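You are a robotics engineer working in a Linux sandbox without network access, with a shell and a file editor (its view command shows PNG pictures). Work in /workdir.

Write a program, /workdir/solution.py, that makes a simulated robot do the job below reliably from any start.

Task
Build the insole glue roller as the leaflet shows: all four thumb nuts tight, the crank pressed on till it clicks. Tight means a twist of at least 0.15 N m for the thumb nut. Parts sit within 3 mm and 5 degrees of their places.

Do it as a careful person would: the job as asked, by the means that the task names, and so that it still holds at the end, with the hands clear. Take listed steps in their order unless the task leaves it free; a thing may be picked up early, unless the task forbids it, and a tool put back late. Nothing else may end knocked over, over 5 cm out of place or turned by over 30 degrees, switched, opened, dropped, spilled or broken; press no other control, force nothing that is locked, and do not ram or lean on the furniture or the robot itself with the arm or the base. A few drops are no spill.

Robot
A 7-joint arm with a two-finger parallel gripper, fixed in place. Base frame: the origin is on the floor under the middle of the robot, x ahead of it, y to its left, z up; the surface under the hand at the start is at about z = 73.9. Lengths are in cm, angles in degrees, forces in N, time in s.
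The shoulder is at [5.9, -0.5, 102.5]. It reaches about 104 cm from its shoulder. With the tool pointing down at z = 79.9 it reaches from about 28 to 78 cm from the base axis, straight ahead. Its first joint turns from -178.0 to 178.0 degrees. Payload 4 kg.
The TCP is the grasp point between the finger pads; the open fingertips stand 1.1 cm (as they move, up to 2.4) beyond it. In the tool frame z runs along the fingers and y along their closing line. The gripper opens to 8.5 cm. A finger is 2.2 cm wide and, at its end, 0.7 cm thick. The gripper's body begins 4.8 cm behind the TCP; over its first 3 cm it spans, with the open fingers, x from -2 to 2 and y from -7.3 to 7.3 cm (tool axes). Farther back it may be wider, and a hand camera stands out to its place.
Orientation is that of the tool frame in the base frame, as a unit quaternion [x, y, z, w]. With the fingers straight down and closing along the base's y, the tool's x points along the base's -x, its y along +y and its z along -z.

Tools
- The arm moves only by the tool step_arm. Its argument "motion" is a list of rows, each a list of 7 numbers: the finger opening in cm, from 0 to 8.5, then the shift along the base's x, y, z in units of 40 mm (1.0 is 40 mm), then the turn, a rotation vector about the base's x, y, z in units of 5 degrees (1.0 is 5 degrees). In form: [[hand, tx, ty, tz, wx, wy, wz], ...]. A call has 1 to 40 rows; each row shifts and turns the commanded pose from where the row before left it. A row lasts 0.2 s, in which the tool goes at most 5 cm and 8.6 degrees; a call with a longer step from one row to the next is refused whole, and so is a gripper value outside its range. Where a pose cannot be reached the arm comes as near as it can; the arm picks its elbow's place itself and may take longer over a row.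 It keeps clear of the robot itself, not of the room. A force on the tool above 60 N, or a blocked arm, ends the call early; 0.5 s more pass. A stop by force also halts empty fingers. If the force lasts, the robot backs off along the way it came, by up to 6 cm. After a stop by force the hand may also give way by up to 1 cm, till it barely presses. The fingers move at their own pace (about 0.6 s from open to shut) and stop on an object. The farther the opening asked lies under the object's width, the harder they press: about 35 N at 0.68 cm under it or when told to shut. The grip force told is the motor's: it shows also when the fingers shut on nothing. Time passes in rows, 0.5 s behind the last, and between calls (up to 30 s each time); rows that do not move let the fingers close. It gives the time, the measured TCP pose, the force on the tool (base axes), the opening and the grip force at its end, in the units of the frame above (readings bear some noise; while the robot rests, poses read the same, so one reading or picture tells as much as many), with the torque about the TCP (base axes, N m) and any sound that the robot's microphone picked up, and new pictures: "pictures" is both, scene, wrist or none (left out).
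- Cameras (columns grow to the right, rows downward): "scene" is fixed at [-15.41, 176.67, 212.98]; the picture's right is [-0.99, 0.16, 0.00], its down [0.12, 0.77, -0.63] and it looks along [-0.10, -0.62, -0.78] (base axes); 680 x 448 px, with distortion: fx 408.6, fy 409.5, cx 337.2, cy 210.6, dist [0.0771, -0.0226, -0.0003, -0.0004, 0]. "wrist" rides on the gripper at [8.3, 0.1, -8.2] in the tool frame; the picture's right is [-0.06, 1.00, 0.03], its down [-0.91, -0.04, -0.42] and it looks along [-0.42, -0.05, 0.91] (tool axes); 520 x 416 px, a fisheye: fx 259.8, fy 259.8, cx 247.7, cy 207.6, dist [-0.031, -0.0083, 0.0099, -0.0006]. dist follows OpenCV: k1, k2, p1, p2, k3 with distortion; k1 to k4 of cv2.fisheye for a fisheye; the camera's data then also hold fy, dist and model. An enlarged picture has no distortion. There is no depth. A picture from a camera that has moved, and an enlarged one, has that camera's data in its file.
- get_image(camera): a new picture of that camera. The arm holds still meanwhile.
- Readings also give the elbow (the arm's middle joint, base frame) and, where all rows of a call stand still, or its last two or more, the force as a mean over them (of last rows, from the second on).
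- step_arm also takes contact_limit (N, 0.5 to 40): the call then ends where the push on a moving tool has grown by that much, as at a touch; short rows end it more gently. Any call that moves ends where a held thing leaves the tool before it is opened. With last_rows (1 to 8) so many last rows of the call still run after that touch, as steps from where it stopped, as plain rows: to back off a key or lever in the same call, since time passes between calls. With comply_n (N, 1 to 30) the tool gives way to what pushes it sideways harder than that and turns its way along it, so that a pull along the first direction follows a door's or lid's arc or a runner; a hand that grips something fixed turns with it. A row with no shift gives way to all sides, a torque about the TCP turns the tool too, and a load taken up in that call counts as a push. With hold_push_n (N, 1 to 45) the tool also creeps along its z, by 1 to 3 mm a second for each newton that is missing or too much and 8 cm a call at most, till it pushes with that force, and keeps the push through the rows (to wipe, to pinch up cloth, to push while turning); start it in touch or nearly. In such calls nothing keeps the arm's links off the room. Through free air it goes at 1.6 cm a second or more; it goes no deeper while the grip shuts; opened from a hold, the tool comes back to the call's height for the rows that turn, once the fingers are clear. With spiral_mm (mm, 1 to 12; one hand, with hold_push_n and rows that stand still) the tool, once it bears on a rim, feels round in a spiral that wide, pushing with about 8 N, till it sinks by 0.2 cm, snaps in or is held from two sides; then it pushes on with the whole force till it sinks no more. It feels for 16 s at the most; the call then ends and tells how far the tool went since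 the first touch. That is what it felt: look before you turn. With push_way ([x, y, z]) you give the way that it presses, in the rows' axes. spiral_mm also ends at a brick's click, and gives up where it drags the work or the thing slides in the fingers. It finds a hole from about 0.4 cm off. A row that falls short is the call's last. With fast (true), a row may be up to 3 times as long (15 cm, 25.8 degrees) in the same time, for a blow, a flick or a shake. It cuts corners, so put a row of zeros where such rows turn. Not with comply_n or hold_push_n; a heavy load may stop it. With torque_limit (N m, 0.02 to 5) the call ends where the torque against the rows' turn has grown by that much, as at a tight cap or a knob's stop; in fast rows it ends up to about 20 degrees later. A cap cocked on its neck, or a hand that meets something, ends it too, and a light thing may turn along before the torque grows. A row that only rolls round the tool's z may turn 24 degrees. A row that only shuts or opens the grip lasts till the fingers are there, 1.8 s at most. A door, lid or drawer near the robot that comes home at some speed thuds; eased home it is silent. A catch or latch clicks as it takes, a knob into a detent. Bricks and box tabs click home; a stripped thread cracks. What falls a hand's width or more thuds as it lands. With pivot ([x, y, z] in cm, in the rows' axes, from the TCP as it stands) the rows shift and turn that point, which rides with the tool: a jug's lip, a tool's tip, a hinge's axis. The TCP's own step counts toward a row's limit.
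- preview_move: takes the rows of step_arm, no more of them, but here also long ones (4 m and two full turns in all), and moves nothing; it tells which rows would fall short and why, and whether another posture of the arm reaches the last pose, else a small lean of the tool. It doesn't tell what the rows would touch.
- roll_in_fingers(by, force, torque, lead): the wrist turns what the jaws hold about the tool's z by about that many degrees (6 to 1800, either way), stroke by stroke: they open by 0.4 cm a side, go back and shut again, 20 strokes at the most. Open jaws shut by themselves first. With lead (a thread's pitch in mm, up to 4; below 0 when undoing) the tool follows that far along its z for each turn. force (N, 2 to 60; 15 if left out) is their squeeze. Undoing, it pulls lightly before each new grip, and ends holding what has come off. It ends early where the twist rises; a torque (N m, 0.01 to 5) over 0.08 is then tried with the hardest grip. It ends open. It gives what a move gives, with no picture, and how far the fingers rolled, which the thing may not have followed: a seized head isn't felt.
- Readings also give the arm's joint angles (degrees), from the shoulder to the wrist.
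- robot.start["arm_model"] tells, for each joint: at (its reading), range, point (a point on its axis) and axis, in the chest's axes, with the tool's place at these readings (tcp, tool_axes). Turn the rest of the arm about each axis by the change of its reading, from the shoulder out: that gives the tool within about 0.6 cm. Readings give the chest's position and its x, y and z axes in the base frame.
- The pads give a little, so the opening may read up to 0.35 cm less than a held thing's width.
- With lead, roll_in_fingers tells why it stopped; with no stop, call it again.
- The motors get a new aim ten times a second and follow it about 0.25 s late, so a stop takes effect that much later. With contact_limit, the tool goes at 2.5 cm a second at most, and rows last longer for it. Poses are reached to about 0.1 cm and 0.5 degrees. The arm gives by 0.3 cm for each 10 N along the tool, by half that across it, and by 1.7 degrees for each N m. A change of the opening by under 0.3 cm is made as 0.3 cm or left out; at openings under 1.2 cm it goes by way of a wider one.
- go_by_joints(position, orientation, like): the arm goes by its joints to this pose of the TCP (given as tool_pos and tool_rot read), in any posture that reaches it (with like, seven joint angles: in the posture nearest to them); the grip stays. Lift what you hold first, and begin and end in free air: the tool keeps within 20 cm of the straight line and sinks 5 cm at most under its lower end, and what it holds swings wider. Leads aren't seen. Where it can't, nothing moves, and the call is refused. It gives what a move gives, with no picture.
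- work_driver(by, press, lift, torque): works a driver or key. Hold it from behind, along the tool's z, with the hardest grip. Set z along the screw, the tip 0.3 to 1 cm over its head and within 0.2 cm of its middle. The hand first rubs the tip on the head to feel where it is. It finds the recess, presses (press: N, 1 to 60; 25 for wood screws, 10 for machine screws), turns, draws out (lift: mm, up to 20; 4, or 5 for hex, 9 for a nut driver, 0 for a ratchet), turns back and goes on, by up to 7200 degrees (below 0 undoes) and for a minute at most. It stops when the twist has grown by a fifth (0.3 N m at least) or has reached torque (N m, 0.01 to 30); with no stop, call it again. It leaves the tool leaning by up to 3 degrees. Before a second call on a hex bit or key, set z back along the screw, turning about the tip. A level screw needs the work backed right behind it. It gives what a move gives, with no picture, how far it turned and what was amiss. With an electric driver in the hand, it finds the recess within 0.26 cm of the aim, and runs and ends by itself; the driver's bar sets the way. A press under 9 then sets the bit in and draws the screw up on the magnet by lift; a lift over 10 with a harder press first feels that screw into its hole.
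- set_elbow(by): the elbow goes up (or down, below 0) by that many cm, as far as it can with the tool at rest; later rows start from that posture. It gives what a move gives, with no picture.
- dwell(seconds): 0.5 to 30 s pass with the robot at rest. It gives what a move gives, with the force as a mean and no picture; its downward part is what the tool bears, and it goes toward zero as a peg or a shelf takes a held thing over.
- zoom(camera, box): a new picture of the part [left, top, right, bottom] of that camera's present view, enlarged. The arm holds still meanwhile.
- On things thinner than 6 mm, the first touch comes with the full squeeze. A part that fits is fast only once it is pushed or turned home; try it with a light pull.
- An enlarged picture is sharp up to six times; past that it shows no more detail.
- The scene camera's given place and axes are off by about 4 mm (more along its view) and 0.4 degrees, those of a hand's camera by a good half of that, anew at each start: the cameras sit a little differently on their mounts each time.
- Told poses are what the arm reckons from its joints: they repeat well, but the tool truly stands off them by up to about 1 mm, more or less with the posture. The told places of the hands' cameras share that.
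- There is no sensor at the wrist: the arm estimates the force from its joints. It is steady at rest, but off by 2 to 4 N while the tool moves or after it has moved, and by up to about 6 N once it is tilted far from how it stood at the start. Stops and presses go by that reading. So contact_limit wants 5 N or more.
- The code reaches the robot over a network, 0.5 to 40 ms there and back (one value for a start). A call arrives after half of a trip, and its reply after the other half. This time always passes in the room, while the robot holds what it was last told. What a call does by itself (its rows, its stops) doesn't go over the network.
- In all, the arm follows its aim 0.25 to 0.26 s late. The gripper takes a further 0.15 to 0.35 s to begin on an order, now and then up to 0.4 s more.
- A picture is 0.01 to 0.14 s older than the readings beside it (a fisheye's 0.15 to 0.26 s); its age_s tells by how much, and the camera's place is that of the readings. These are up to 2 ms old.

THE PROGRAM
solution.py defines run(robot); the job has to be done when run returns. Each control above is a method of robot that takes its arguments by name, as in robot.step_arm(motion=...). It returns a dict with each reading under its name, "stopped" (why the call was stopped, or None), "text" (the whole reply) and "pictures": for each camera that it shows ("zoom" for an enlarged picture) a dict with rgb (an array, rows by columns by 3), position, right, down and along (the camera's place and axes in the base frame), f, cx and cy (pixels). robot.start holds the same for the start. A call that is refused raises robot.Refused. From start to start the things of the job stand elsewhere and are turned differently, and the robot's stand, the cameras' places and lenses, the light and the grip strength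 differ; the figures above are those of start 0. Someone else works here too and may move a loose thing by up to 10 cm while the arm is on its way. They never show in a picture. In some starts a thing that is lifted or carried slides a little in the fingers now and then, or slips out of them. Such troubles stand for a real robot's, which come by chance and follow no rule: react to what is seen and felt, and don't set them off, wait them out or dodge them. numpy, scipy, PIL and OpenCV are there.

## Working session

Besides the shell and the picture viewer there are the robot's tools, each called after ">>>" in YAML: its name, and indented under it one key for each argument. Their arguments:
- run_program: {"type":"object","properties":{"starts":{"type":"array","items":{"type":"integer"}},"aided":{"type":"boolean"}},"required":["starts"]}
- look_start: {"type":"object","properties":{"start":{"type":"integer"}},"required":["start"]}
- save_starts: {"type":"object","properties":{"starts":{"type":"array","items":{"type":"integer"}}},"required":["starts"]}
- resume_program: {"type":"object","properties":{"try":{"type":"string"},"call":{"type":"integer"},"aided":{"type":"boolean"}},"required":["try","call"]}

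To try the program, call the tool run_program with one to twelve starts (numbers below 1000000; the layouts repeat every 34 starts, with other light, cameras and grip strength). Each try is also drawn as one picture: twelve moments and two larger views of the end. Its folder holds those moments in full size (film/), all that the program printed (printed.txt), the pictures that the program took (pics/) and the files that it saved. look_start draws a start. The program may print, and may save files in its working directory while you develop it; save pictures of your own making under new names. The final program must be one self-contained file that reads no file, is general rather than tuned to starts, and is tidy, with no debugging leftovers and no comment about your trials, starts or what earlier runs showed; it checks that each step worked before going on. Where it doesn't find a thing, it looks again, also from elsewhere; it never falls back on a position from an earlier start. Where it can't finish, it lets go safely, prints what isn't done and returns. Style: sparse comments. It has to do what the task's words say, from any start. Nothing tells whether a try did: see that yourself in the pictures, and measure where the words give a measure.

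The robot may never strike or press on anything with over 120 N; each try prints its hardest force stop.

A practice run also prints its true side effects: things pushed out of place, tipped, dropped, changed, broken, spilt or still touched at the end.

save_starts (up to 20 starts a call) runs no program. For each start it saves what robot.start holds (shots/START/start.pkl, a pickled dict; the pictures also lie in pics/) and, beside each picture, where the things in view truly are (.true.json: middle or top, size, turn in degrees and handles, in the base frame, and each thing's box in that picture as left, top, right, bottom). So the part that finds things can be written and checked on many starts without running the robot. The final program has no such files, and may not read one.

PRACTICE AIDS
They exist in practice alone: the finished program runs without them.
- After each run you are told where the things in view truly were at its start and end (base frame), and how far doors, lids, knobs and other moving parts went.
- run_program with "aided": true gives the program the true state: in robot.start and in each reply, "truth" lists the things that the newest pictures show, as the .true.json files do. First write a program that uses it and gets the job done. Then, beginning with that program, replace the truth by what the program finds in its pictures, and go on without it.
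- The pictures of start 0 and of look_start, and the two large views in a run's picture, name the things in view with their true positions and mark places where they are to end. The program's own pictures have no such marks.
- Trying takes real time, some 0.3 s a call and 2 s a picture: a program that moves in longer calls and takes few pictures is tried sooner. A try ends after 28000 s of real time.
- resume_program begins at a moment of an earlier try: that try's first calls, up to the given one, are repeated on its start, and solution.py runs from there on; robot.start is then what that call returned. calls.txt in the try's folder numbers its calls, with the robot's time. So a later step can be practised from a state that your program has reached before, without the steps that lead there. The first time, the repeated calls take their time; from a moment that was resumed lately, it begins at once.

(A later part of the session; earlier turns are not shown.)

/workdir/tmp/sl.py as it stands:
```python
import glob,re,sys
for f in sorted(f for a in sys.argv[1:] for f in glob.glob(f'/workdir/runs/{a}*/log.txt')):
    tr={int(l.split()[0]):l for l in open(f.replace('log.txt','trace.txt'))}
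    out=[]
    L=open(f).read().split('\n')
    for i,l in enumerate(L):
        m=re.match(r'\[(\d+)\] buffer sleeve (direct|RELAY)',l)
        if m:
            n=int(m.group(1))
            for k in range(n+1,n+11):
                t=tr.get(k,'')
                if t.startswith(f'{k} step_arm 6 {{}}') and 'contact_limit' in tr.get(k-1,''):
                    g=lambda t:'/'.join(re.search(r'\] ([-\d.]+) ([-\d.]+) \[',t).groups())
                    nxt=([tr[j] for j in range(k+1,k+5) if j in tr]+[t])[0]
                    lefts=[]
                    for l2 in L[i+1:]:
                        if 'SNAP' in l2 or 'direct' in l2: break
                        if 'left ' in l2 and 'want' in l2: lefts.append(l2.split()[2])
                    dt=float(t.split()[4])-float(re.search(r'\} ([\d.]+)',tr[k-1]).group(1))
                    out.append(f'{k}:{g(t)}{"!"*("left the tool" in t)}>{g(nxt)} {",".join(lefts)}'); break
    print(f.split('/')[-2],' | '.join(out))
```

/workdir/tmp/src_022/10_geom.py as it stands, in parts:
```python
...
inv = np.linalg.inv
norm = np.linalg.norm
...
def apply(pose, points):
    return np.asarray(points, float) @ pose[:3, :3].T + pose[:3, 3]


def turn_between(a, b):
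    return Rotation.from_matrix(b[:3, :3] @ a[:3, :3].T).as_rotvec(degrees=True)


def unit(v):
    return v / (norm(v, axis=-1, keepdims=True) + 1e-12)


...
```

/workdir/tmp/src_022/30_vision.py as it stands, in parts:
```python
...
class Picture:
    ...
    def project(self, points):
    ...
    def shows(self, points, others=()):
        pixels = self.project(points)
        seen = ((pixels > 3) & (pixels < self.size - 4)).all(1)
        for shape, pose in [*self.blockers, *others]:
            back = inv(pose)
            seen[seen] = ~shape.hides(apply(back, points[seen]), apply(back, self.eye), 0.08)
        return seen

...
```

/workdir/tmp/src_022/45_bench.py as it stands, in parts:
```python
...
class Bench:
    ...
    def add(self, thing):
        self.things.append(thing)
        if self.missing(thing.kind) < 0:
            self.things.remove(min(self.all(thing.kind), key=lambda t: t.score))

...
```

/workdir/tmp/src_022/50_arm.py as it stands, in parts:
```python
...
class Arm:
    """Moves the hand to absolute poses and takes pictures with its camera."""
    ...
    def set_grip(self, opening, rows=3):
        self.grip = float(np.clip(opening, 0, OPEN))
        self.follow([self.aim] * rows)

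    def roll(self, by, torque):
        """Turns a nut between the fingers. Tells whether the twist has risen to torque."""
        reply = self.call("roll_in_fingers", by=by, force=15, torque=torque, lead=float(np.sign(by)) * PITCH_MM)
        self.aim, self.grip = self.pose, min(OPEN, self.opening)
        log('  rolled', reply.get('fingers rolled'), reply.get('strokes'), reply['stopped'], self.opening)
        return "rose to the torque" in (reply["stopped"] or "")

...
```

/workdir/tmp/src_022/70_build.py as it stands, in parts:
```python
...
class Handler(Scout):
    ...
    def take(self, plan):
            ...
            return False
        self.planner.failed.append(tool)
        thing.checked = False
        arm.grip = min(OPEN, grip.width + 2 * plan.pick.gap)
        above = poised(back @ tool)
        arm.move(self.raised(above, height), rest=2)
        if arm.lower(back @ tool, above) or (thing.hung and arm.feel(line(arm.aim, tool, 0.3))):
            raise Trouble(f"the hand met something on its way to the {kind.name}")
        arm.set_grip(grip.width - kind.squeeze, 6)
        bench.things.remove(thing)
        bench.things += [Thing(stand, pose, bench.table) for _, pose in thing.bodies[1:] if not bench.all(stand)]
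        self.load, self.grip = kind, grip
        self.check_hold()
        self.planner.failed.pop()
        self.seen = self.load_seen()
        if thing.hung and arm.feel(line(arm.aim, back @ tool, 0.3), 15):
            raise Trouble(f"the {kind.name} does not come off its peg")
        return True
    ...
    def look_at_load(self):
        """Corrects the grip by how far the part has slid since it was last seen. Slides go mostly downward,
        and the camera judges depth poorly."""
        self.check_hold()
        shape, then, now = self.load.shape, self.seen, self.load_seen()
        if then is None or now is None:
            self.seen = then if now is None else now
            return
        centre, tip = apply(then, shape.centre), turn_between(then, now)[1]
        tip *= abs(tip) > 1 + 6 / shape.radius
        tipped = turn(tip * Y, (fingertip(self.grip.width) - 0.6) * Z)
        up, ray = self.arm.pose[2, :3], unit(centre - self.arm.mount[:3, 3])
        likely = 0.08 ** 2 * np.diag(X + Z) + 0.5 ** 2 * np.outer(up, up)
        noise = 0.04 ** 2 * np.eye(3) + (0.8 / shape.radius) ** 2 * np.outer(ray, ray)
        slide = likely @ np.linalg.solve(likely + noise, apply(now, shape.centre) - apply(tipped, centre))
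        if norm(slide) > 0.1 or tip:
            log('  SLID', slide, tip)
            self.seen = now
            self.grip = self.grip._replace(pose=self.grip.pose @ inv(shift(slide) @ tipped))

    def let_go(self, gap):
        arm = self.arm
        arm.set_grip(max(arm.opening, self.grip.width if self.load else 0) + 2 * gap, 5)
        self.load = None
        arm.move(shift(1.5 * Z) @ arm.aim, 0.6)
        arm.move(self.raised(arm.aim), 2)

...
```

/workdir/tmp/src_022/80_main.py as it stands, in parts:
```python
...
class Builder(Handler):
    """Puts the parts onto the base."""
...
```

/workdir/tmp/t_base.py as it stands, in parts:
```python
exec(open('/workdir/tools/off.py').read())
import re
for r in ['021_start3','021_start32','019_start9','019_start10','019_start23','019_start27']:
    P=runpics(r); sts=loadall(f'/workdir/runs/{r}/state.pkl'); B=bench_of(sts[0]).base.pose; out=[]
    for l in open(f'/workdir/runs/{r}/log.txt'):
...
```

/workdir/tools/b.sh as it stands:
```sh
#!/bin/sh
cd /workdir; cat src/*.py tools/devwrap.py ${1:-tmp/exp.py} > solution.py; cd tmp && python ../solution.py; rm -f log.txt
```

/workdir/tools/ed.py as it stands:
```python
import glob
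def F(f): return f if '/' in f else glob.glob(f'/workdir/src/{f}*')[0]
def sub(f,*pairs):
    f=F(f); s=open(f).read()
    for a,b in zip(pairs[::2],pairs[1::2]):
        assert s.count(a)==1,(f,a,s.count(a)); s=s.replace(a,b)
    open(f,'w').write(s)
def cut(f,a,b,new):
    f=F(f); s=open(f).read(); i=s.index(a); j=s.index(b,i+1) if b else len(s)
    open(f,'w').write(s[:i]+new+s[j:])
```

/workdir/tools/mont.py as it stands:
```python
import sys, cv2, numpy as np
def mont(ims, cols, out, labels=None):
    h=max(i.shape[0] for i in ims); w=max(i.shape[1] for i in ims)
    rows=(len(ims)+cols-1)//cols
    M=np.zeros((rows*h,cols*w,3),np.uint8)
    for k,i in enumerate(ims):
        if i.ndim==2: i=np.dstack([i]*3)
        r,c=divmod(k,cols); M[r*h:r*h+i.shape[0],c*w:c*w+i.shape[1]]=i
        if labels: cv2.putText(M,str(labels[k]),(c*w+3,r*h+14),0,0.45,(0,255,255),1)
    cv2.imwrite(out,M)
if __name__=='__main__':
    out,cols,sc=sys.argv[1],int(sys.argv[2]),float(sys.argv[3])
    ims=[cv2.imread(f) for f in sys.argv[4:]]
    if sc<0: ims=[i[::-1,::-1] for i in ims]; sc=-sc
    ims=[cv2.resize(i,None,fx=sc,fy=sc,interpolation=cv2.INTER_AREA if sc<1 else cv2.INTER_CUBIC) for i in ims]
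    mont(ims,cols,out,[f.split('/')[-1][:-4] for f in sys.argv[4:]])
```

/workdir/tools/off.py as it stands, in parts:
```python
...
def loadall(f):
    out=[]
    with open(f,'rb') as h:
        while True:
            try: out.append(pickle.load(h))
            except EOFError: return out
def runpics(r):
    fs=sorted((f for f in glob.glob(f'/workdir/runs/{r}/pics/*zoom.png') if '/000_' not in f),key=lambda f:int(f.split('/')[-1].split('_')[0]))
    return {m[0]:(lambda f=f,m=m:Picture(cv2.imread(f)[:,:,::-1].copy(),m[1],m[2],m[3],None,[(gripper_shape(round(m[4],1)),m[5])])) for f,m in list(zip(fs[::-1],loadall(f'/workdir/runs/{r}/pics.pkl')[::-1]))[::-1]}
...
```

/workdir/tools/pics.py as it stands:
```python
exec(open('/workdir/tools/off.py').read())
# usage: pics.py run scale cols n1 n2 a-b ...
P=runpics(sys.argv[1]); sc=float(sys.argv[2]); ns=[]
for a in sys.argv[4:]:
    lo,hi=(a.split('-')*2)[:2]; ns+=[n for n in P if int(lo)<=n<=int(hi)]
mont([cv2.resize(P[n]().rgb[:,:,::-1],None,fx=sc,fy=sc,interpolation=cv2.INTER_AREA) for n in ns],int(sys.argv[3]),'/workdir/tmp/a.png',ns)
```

```bash
cd /workdir && sed -i 's/if j in tr\]+\[t\]/if j in tr and "None" not in tr[j]]+[t]/' tmp/sl.py; python tmp/sl.py 021 022 2>&1 | cut -c1-300; python tools/pics.py 022_start6 0.6 4 227-235; cp tmp/a.png tmp/a1.png;  python tools/pics.py 022_start6 0.6 4 299-308
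```

```text
021_start21 
021_start3 471:1.68/4.4>1.68/4.1 2.47,0.1 | 497:1.64/1.9>1.64/2.1 -0.08 | 516:1.72/3.1>1.72/3.8 0.08 | 534:2.0/0.0!>1.68/2.9  | 566:1.68/0.8>1.68/0.6 -0.19
021_start30 
021_start32 457:1.67/3.7>1.67/3.8 3.01,0.01 | 482:1.6/1.7>1.6/1.8  | 514:1.67/3.7>1.67/4.0 -0.05 | 532:1.57/0.4!>1.67/3.9 2.51,0.02 | 559:1.64/2.2>1.64/1.9  | 591:1.6/2.1>1.6/2.3 -0.15
021_start5 
021_start7 
022_start1 270:1.68/4.7>1.68/4.1 -0.08 | 288:1.65/3.9>1.65/3.7 0.1 | 307:1.65/3.9>1.65/4.0 0.16 | 324:1.65/5.3>1.48/0.0  | 354:1.65/4.8>1.65/4.7 0.04
022_start11 217:1.68/6.3>1.68/5.9 0.13 | 234:1.64/6.1>1.64/5.8 0.15 | 251:1.64/6.1!>1.64/5.7 0.1 | 268:1.64/6.2>1.64/6.0 0.03
022_start21 247:1.64/5.6>1.64/5.9 0.1 | 264:1.64/5.7>1.64/5.3 2.96,0.01 | 287:1.64/5.2>1.64/5.4 0.02 | 304:1.68/5.4!>1.68/5.2 3.03,0.04
022_start30 241:1.6/3.4>1.6/3.5 -0.25 | 258:1.64/6.6>1.64/6.7 0.06 | 275:1.6/3.2>1.6/2.8 -0.21 | 293:1.68/6.3>1.68/5.5 3.0,-0.0
022_start32 284:1.64/5.1>1.64/5.8 0.08 | 301:1.64/5.0>1.64/5.4 0.08 | 318:1.6/3.8>1.6/3.7 0.08 | 335:1.6/3.7>1.6/3.6 0.13
022_start6 226:1.68/5.4>1.68/5.1 3.05,0.04 | 249:1.79/0.1!>1.52/0.1  | 281:1.6/3.5>1.6/3.2 -0.0 | 298:1.72/0.1!>1.56/5.4 3.07,0.05 | 322:2.5/0.1!>3.31/0.1  | 350:2.5/0.6>3.28/0.0  | 378:1.64/5.0>1.64/5.2 3.02,0.05
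```

View /workdir/tmp/a.png

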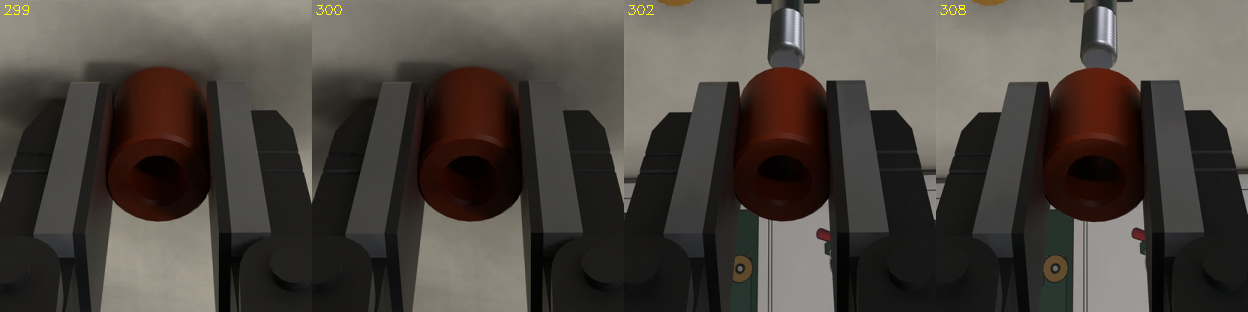

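```bash
cd /workdir && sed -n '/^\[18[0-9]\] SNAP/,/^\[229\]/p' runs/022_start1/log.txt | cut -c1-150; sed -n '/^\[93\] b/,/^\[136\]/p' runs/022_start32/log.txt | cut -c1-150;  awk '$1>=100 && $1<=116' runs/022_start32/trace.txt | sed -E 's/\[[-0-9., ]{40,}\]//' | cut -c1-130; sed -n '/^\[80\] b/,/SNAP/p' runs/022_start21/log.txt | cut -c1-150; awk '$1>=87 && $1<=100' runs/022_start21/trace.txt | cut -c1-190
```

```text
[181] SNAP 406.2
[181] bearing cover direct cost 1.2 0.32 1.92 w 7.58 tilt 0.0 0.0 drop 0.6
[187]   identify [92.84 40.07] []  0.67
[188]   identify [83.4  -0.52] [('bearing cover', 0.97)]  0.48
[203]   examined bearing cover [83.17 -0.26 73.84] 4 [83.31 -0.23 73.84] 0.0 0.96
[203] bearing cover direct cost 1.9 0.49 1.34 w 7.58 tilt 0.0 0.0 drop 0.3
[210] TROUBLE the bearing cover is not in the fingers
[216]   identify [69.52 21.43] [('bearing cover', 0.98)]  0.81
[229]   examined bearing cover [69.26 21.47 73.84] 4 [69.28 21.51 73.84] 0.0 0.98
[93] bottom bearing RELAY cost 1.5 1.86 1.71 w 1.78 tilt 45.0 45.0 drop 0
[101]   inhand [-0.16  0.04  0.15] [-0.14 -0.78  0.02] [1.03 0.97] 1.8 27.2
[103]   inhand [-0.12  0.04  0.26] [-0.22  1.51  0.03] [1.03 0.96] 1.8 28.1
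[108] bottom bearing direct cost 0.2 0.25 1.91 w 1.78 tilt 0.0 0.0 drop 0.3
[115] TROUBLE the bottom bearing is not in the fingers
[122]   identify [41.58 -6.93] []  1.56
[123]   identify [64.14 -1.16] [('bottom bearing', 0.98)]  0.8
[136]   examined bottom bearing [63.97 -1.28 76.11] 4 [63.93 -1.21 76.11] 0.0 0.98
100 step_arm 6 {} 199.7 [86.14, 26.66, 78.49] [-0.3, -0.2, -0.2] [0.19, -0.22, -0.08] 1.8 27.2  mean force: [-0.39, 0.23, -0.08]
102 step_arm 31 {} 206.6 [63.44, -9.04, 81.5] [-0.7, 0.0, -4.0] [0.08, -0.39, -0.22] 1.8 28.1  mean force: [-0.67, -0.01, -4.15]
104 step_arm 4 {} 208.0 [63.41, -9.02, 80.53] [-0.4, 0.3, -5.5] [0.06, -0.28, 0.0] 1.8 27.2  
105 step_arm 13 {'contact_limit': 6} 211.2 [63.46, -9.06, 78.47] [1.0, -0.6, -1.9] [0.09, 0.02, 0.2] 1.8 28.3  stopped in row 13: 
106 step_arm 5 {} 213.1 [63.47, -9.06, 78.48] [1.1, -0.1, 1.1] [0.01, -0.01, 0.15] 2.81 0.1  mean force: [1.02, -0.24, 0.44]
107 step_arm 5 {} 214.6 [63.44, -9.04, 80.06] [2.3, -1.1, -0.7] [0.13, -0.01, 0.14] 2.81 0.1  
108 step_arm 10 {} 217.2 [63.4, -9.04, 94.42] [-0.2, 0.3, -3.0] [0.17, -0.49, -0.15] 2.81 0.0  
109 step_arm 14 {} 221.2 [63.91, -8.1, 93.05] [-1.0, 1.0, -1.6] [-0.18, -0.37, 0.01] 8.51 0.0  mean force: [-0.78, 0.8, -1.94]
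111 step_arm 9 {} 223.7 [63.89, -8.09, 83.54] [1.3, -1.4, -1.3] [0.31, 0.07, 0.15] 8.51 0.0  mean force: [1.15, -1.26, -1.32]
113 step_arm 5 {} 225.3 [63.98, -8.1, 84.85] [0.5, 1.1, -1.9] [-0.28, -0.11, -0.05] 2.92 0.1  mean force: [0.4, 1.17, -1.91]
114 step_arm 21 {'contact_limit': 8} 230.1 [64.01, -8.16, 78.91] [2.4, -1.3, -1.0] [0.2, 0.15, -0.02] 2.92 0.0  
115 step_arm 6 {} 232.2 [64.1, -8.11, 78.9] [1.2, -1.0, -0.9] [0.25, 0.05, 0.03] 1.04 0.1  mean force: [1.33, -1.1, -0.96]
116 step_arm 5 {} 234.1 [64.1, -8.11, 78.89] [1.2, -1.1, -1.0] [0.26, 0.06, 0.03] 2.52 0.0  mean force: [1.16, -1.08, -0.96]
[80] bottom bearing direct cost 2.2 3.06 1.97 w 7.58 tilt 30.0 30.0 drop 0
[88]   inhand [-0.19  0.01  0.18] [ 0.22 -4.41  0.01] [1.02 0.96] 7.6 35.9
[90]   inhand [-0.03 -0.01  0.15] [-0.14  0.16  0.1 ] [1.03 0.96] 7.6 35.9
[90]   SLID [ 0.1  -0.   -0.01] 4.56
[93]   left 14.29 want 0 entry 14.11 [ 0.1 -0.7 -1.9]
[96]   inhand [-0.14  0.03  0.2 ] [-0.19 -4.22  0.09] [1.02 0.93] 7.6 36.3
[99]   left 0.2 want 0 entry 14.11 [ 1.9 -2.9  2.3]
[104]   seen [-0.05 -0.02  0.13  0.04] [1.02 0.96]
[104] SNAP 253.9
87 step_arm 6 {} 216.9 [57.23, 19.62, 77.22] [-1.9, -1.4, -0.5] [0.28, -0.37, 0.26] 7.6 35.9 [46.1, 48.6, 15.2, 100.1, 38.5, 28.2, -105.4] mean force: [-0.69, -0.99, -0.88]
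89 step_arm 25 {} 222.6 [56.43, 49.48, 94.62] [-1.1, -0.2, -3.2] [0.21, -0.28, 0.14] 7.6 35.9 [57.8, 67.4, 5.8, 17.4, 24.8, 96.3, -90.7] mean force: [-0.84, -0.71, -3.22]
91 step_arm 3 {} 223.9 [56.47, 49.54, 94.56] [-0.3, -1.0, -3.4] [0.24, -0.18, 0.28] 7.6 35.4 [55.6, 68.0, 3.8, 14.1, 22.2, 98.3, -88.8] 
92 step_arm 40 {'contact_limit': 8} 227.3 [56.38, 49.47, 92.93] [-1.2, -0.5, -2.7] [-0.03, -0.17, 0.33] 7.6 35.6 [55.8, 66.9, 3.7, 19.5, 22.1, 94.4, -90.4] stopped in row 14: the force on th
93 step_arm 40 {'contact_limit': 8} 228.9 [56.46, 49.49, 92.95] [0.1, -0.7, -1.9] [0.22, -0.13, 0.29] 7.6 35.5 [55.8, 67.2, 3.8, 18.9, 22.1, 94.6, -90.3] stopped in row 6: the force on the t
94 step_arm 4 {} 230.2 [56.45, 49.57, 94.42] [-1.2, -0.4, -4.9] [0.08, -0.27, 0.16] 7.6 35.3 [55.7, 68.1, 4.0, 14.2, 22.0, 98.1, -88.8] 
95 step_arm 9 {} 232.5 [56.45, 49.61, 94.55] [-0.1, -0.9, -5.0] [0.11, -0.16, 0.06] 7.6 36.3 [55.7, 68.1, 4.0, 14.0, 22.0, 98.3, -88.7] mean force: [-0.16, -0.86, -4.99]
97 step_arm 3 {} 233.8 [56.45, 49.61, 94.55] [-0.1, -0.8, -5.0] [0.09, -0.16, 0.06] 7.6 35.5 [55.7, 68.1, 4.0, 14.0, 22.0, 98.3, -88.7] 
98 step_arm 40 {'contact_limit': 8} 238.5 [56.56, 49.44, 90.58] [0.0, -2.0, -4.6] [0.21, -0.38, 0.06] 7.6 35.2 [55.8, 67.1, 4.0, 23.2, 21.7, 90.7, -91.9] stopped in row 21: the force on the 
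99 step_arm 37 {'contact_limit': 8} 246.4 [56.55, 49.51, 78.86] [1.9, -2.9, 2.3] [-0.08, -0.15, 0.53] 7.6 35.4 [56.4, 72.0, 4.9, 33.8, 21.5, 76.6, -98.2] 
100 step_arm 5 {} 248.8 [56.54, 49.51, 78.86] [-1.1, -0.1, -0.3] [0.15, -0.55, 0.45] 8.16 0.1 [56.4, 72.1, 4.9, 33.8, 21.5, 76.6, -98.2] mean force: [-0.6, -0.43, -0.48]
```

```bash
cd /workdir && PYTHONPATH=tools python - <<'EOF'
from ed import *
sub('70','''        arm.set_grip(grip.width - kind.squeeze, 6)
''','''        arm.grasp(grip.width - kind.squeeze)
''','''        centre, tip = apply(then, shape.centre), turn_between(then, now)[1]
''','''        centre = apply(then, shape.centre)
        tip = min((turn_between(pose, now)[1] for pose in (then, inv(self.grip.pose))), key=abs)
''')
sub('50','''    def roll(self''','''    def grasp(self, opening):
        """A soft part may spring off the pads at the first touch, which halts the fingers."""
        for _ in range(3):
            self.set_grip(opening, 6)
            if self.reading["gripper_force"] > 2:
                return

    def roll(self''')
EOF
cat > tmp/leaf.py <<'EOF'
exec(open('/workdir/tools/off.py').read())
ims=[];seen=set()
for d in sorted(glob.glob('/workdir/runs/0[12][0-9]_start*'),reverse=True):
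    r=d.split('/')[-1]; s=r.split('start')[1]
    if s in seen: continue
    try: st=loadall(d+'/state.pkl')[0]; P=runpics(r)
    except Exception: continue
    if not st['leaflet'] or len(P)<20: continue
    w,T=st['leaflet'][0]; best=(0,None)
    u,v=np.meshgrid(np.linspace(-.5,.5,400),np.linspace(.72,0,288)); pts=apply(T,np.dstack([u*w,0*u,v*w]))
    for n in sorted(P)[:120]:
        p=P[n]()
        if p.f>420: continue
        f=p.shows(pts[::20,::20].reshape(-1,3)).mean(); c=pts[144,200]
        q=f**4*abs(unit(p.eye-c)@T[:3,1])/norm(p.eye-c)
        if q>best[0]: best=(q,p)
    p=best[1]; im=cv2.remap(p.rgb[:,:,::-1],p.project(pts).astype(np.float32),None,cv2.INTER_CUBIC)
    im=np.clip(im*(230/np.percentile(im,85,axis=(0,1))),0,255).astype(np.uint8)
    cv2.putText(im,s,(2,18),0,.7,(0,0,255),2); ims.append(im); seen.add(s)
while len(ims)%4: ims.append(0*ims[0])
cv2.imwrite('/workdir/tmp/a.png',np.vstack([np.hstack(ims[i:i+4]) for i in range(0,len(ims),4)]))
EOF
python tmp/leaf.py
```

```text
(no output)
```

View /workdir/tmp/a.png

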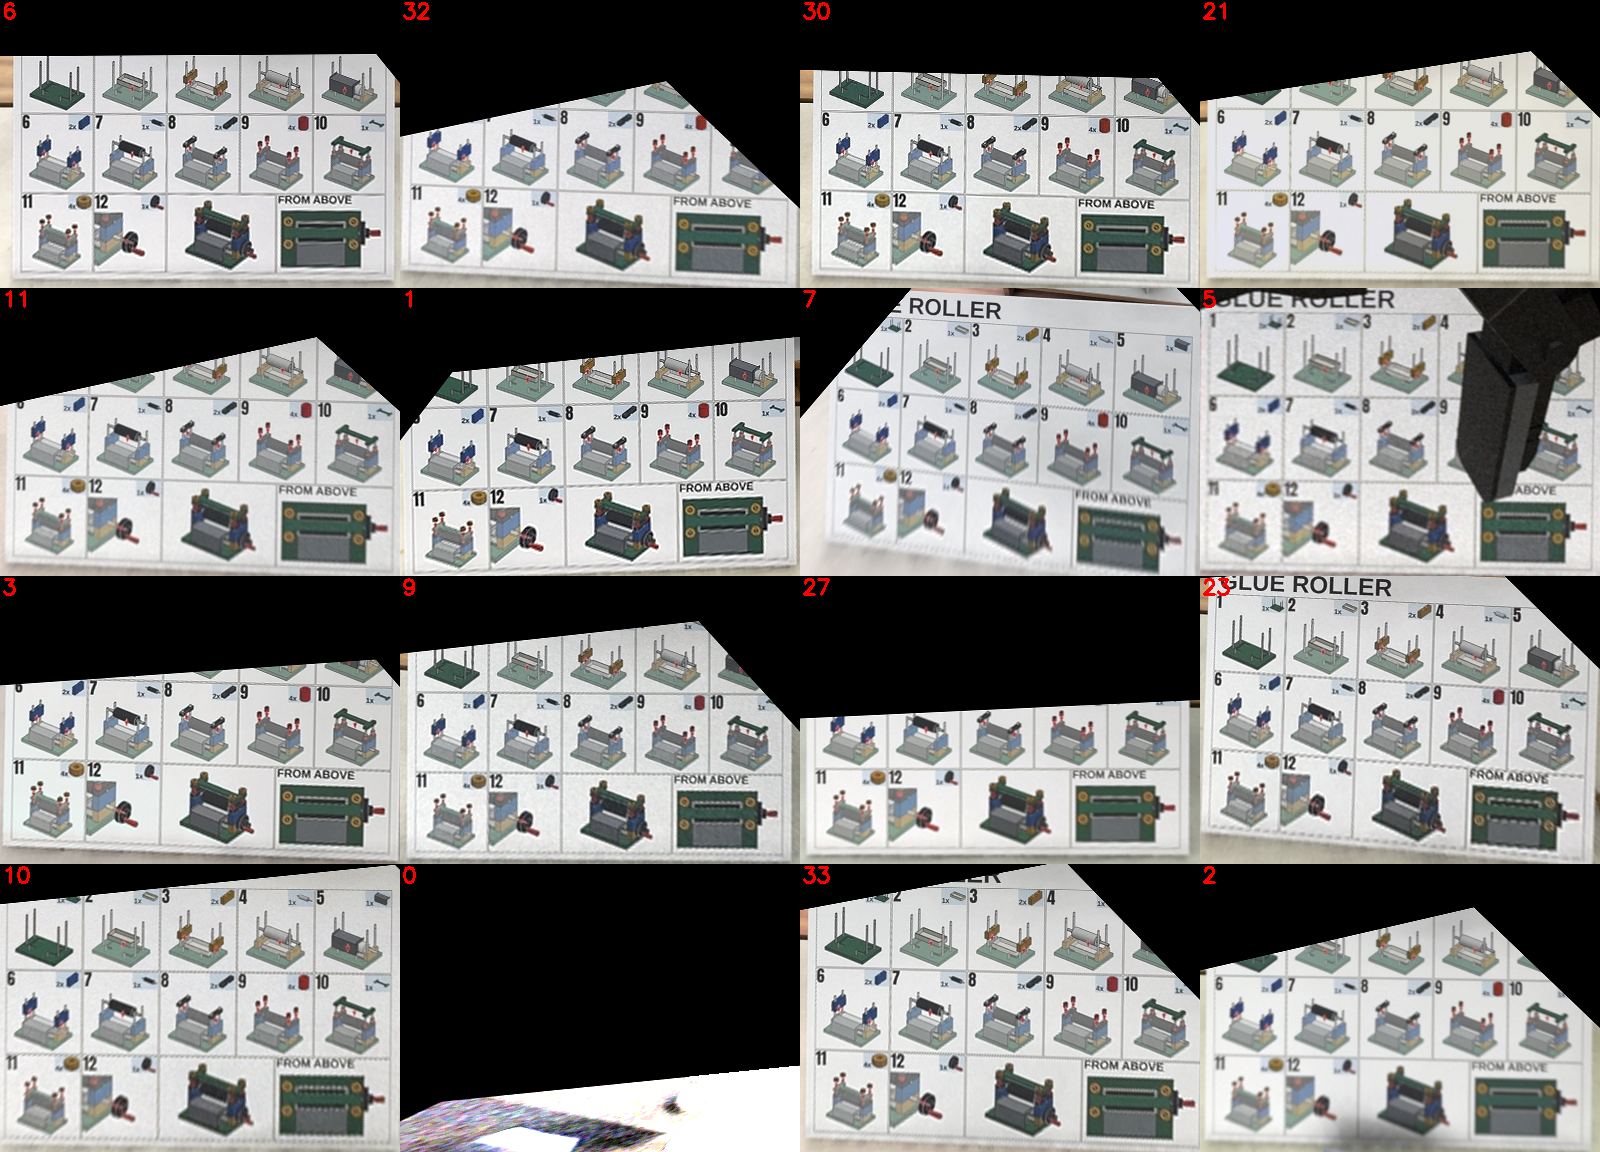

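```bash
cd /workdir; cat tmp/drop.py
```

```text
import re as _re
_S=int(_re.search(r'start(\d+)',_os.getcwd()).group(1)) if 'start' in _os.getcwd() else 0
_rng=np.random.default_rng(_S+SEED)
_tv=Scout.travel; _last=[None]; _cnt=Counter()
def _t(self,goal,height=OVER_POSTS):
    a=self.arm
    if self.load and _last[0] is not self.seen:
        _last[0]=self.seen; key=(self.load.name,len(self.bench.built))
        if not _cnt[key] and _rng.random()<P.get(self.load.name.split()[0],P['*']):
            _cnt[key]+=1
            path=self.route(self.raised(goal,height)); n=int(2+_rng.random()*(len(path)-3)*FRAC)
            a.go(path[:n]); harsh=_rng.random()<HARSH and not self.load.rolls
            if harsh:
                p=turn(_rng.uniform(35,60)*heading(a.azimuth(a.aim[:3,3])+_rng.choice([0,180])+_rng.uniform(-25,25)),a.aim[:3,3])@a.aim
                h=apply(a.aim,self.outline())[:,2].min()-self.bench.table
                with suppress(Trouble): _tv(self,p,max(h,8))
                a.grip=OPEN; a.follow([a.aim]*5)
            else:
                a.grip=min(OPEN,self.grip.width+1.5); a.follow((path[n:]+[path[-1]]*5)[:5])
            log('DROPPED',self.load.name,'harsh' if harsh else '',a.aim[:3,3]-self.bench.table*Z,'on base' if self.bench.on_base(a.aim[:3,3]) else '')
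            raise Trouble('injected drop')
        _cnt[key]+=1
    _tv(self,goal,height)
Scout.travel=_t
def truth_near(s,kind,at):
    t=sorted(tr(s.arm,kind.name),key=lambda t:norm(np.array(t[0])-at))[:1]
    return t and (np.array(t[0][0]),t[0][1],t[0][2])
_ex=Scout.examine
def _e(self,kind,near):
    snap(self,'exam'); t=_tm.process_time(); _ex(self,kind,near); tt=truth_near(self,kind,near); log('  TRUTH',tt,'cpu',_tm.process_time()-t)
    _pk.dump((_N[0],kind.name,near,tt),open('examtruth.pkl','ab'))
Scout.examine=_e
if not ROLL: Builder.tighten=lambda self,seat:None
```

```bash
cd /workdir && cat > tmp/noroll.py <<'EOF'
class _Done(Exception): pass
_roll=Arm.roll; _tighten=Builder.tighten
def _r(self,by,torque): _roll(self,40,torque); raise _Done
def _tg(self,seat):
    try: _tighten(self,seat)
    except _Done: self.let_go(0.2)
Arm.roll=_r; Builder.tighten=_tg
EOF
sed -i 's/_ex(self,kind,near); tt=/ok=_ex(self,kind,near); tt=/; s/^Scout.examine=_e/    return ok\nScout.examine=_e/; /^if not ROLL/d' tmp/drop.py; tail -6 tmp/drop.py; cp tmp/noroll.py tmp/exp.py; sh tools/b.sh; python -c "print([34*k+l for k,l in zip(range(3,30),[12,13,15,17,18,22,24,25,26,31,2,4])])"
```

```text
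_ex=Scout.examine
def _e(self,kind,near):
    snap(self,'exam'); t=_tm.process_time(); ok=_ex(self,kind,near); tt=truth_near(self,kind,near); log('  TRUTH',tt,'cpu',_tm.process_time()-t)
    _pk.dump((_N[0],kind.name,near,tt),open('examtruth.pkl','ab'))
    return ok
Scout.examine=_e
[114, 149, 185, 221, 256, 294, 330, 365, 400, 439, 444, 480]
```

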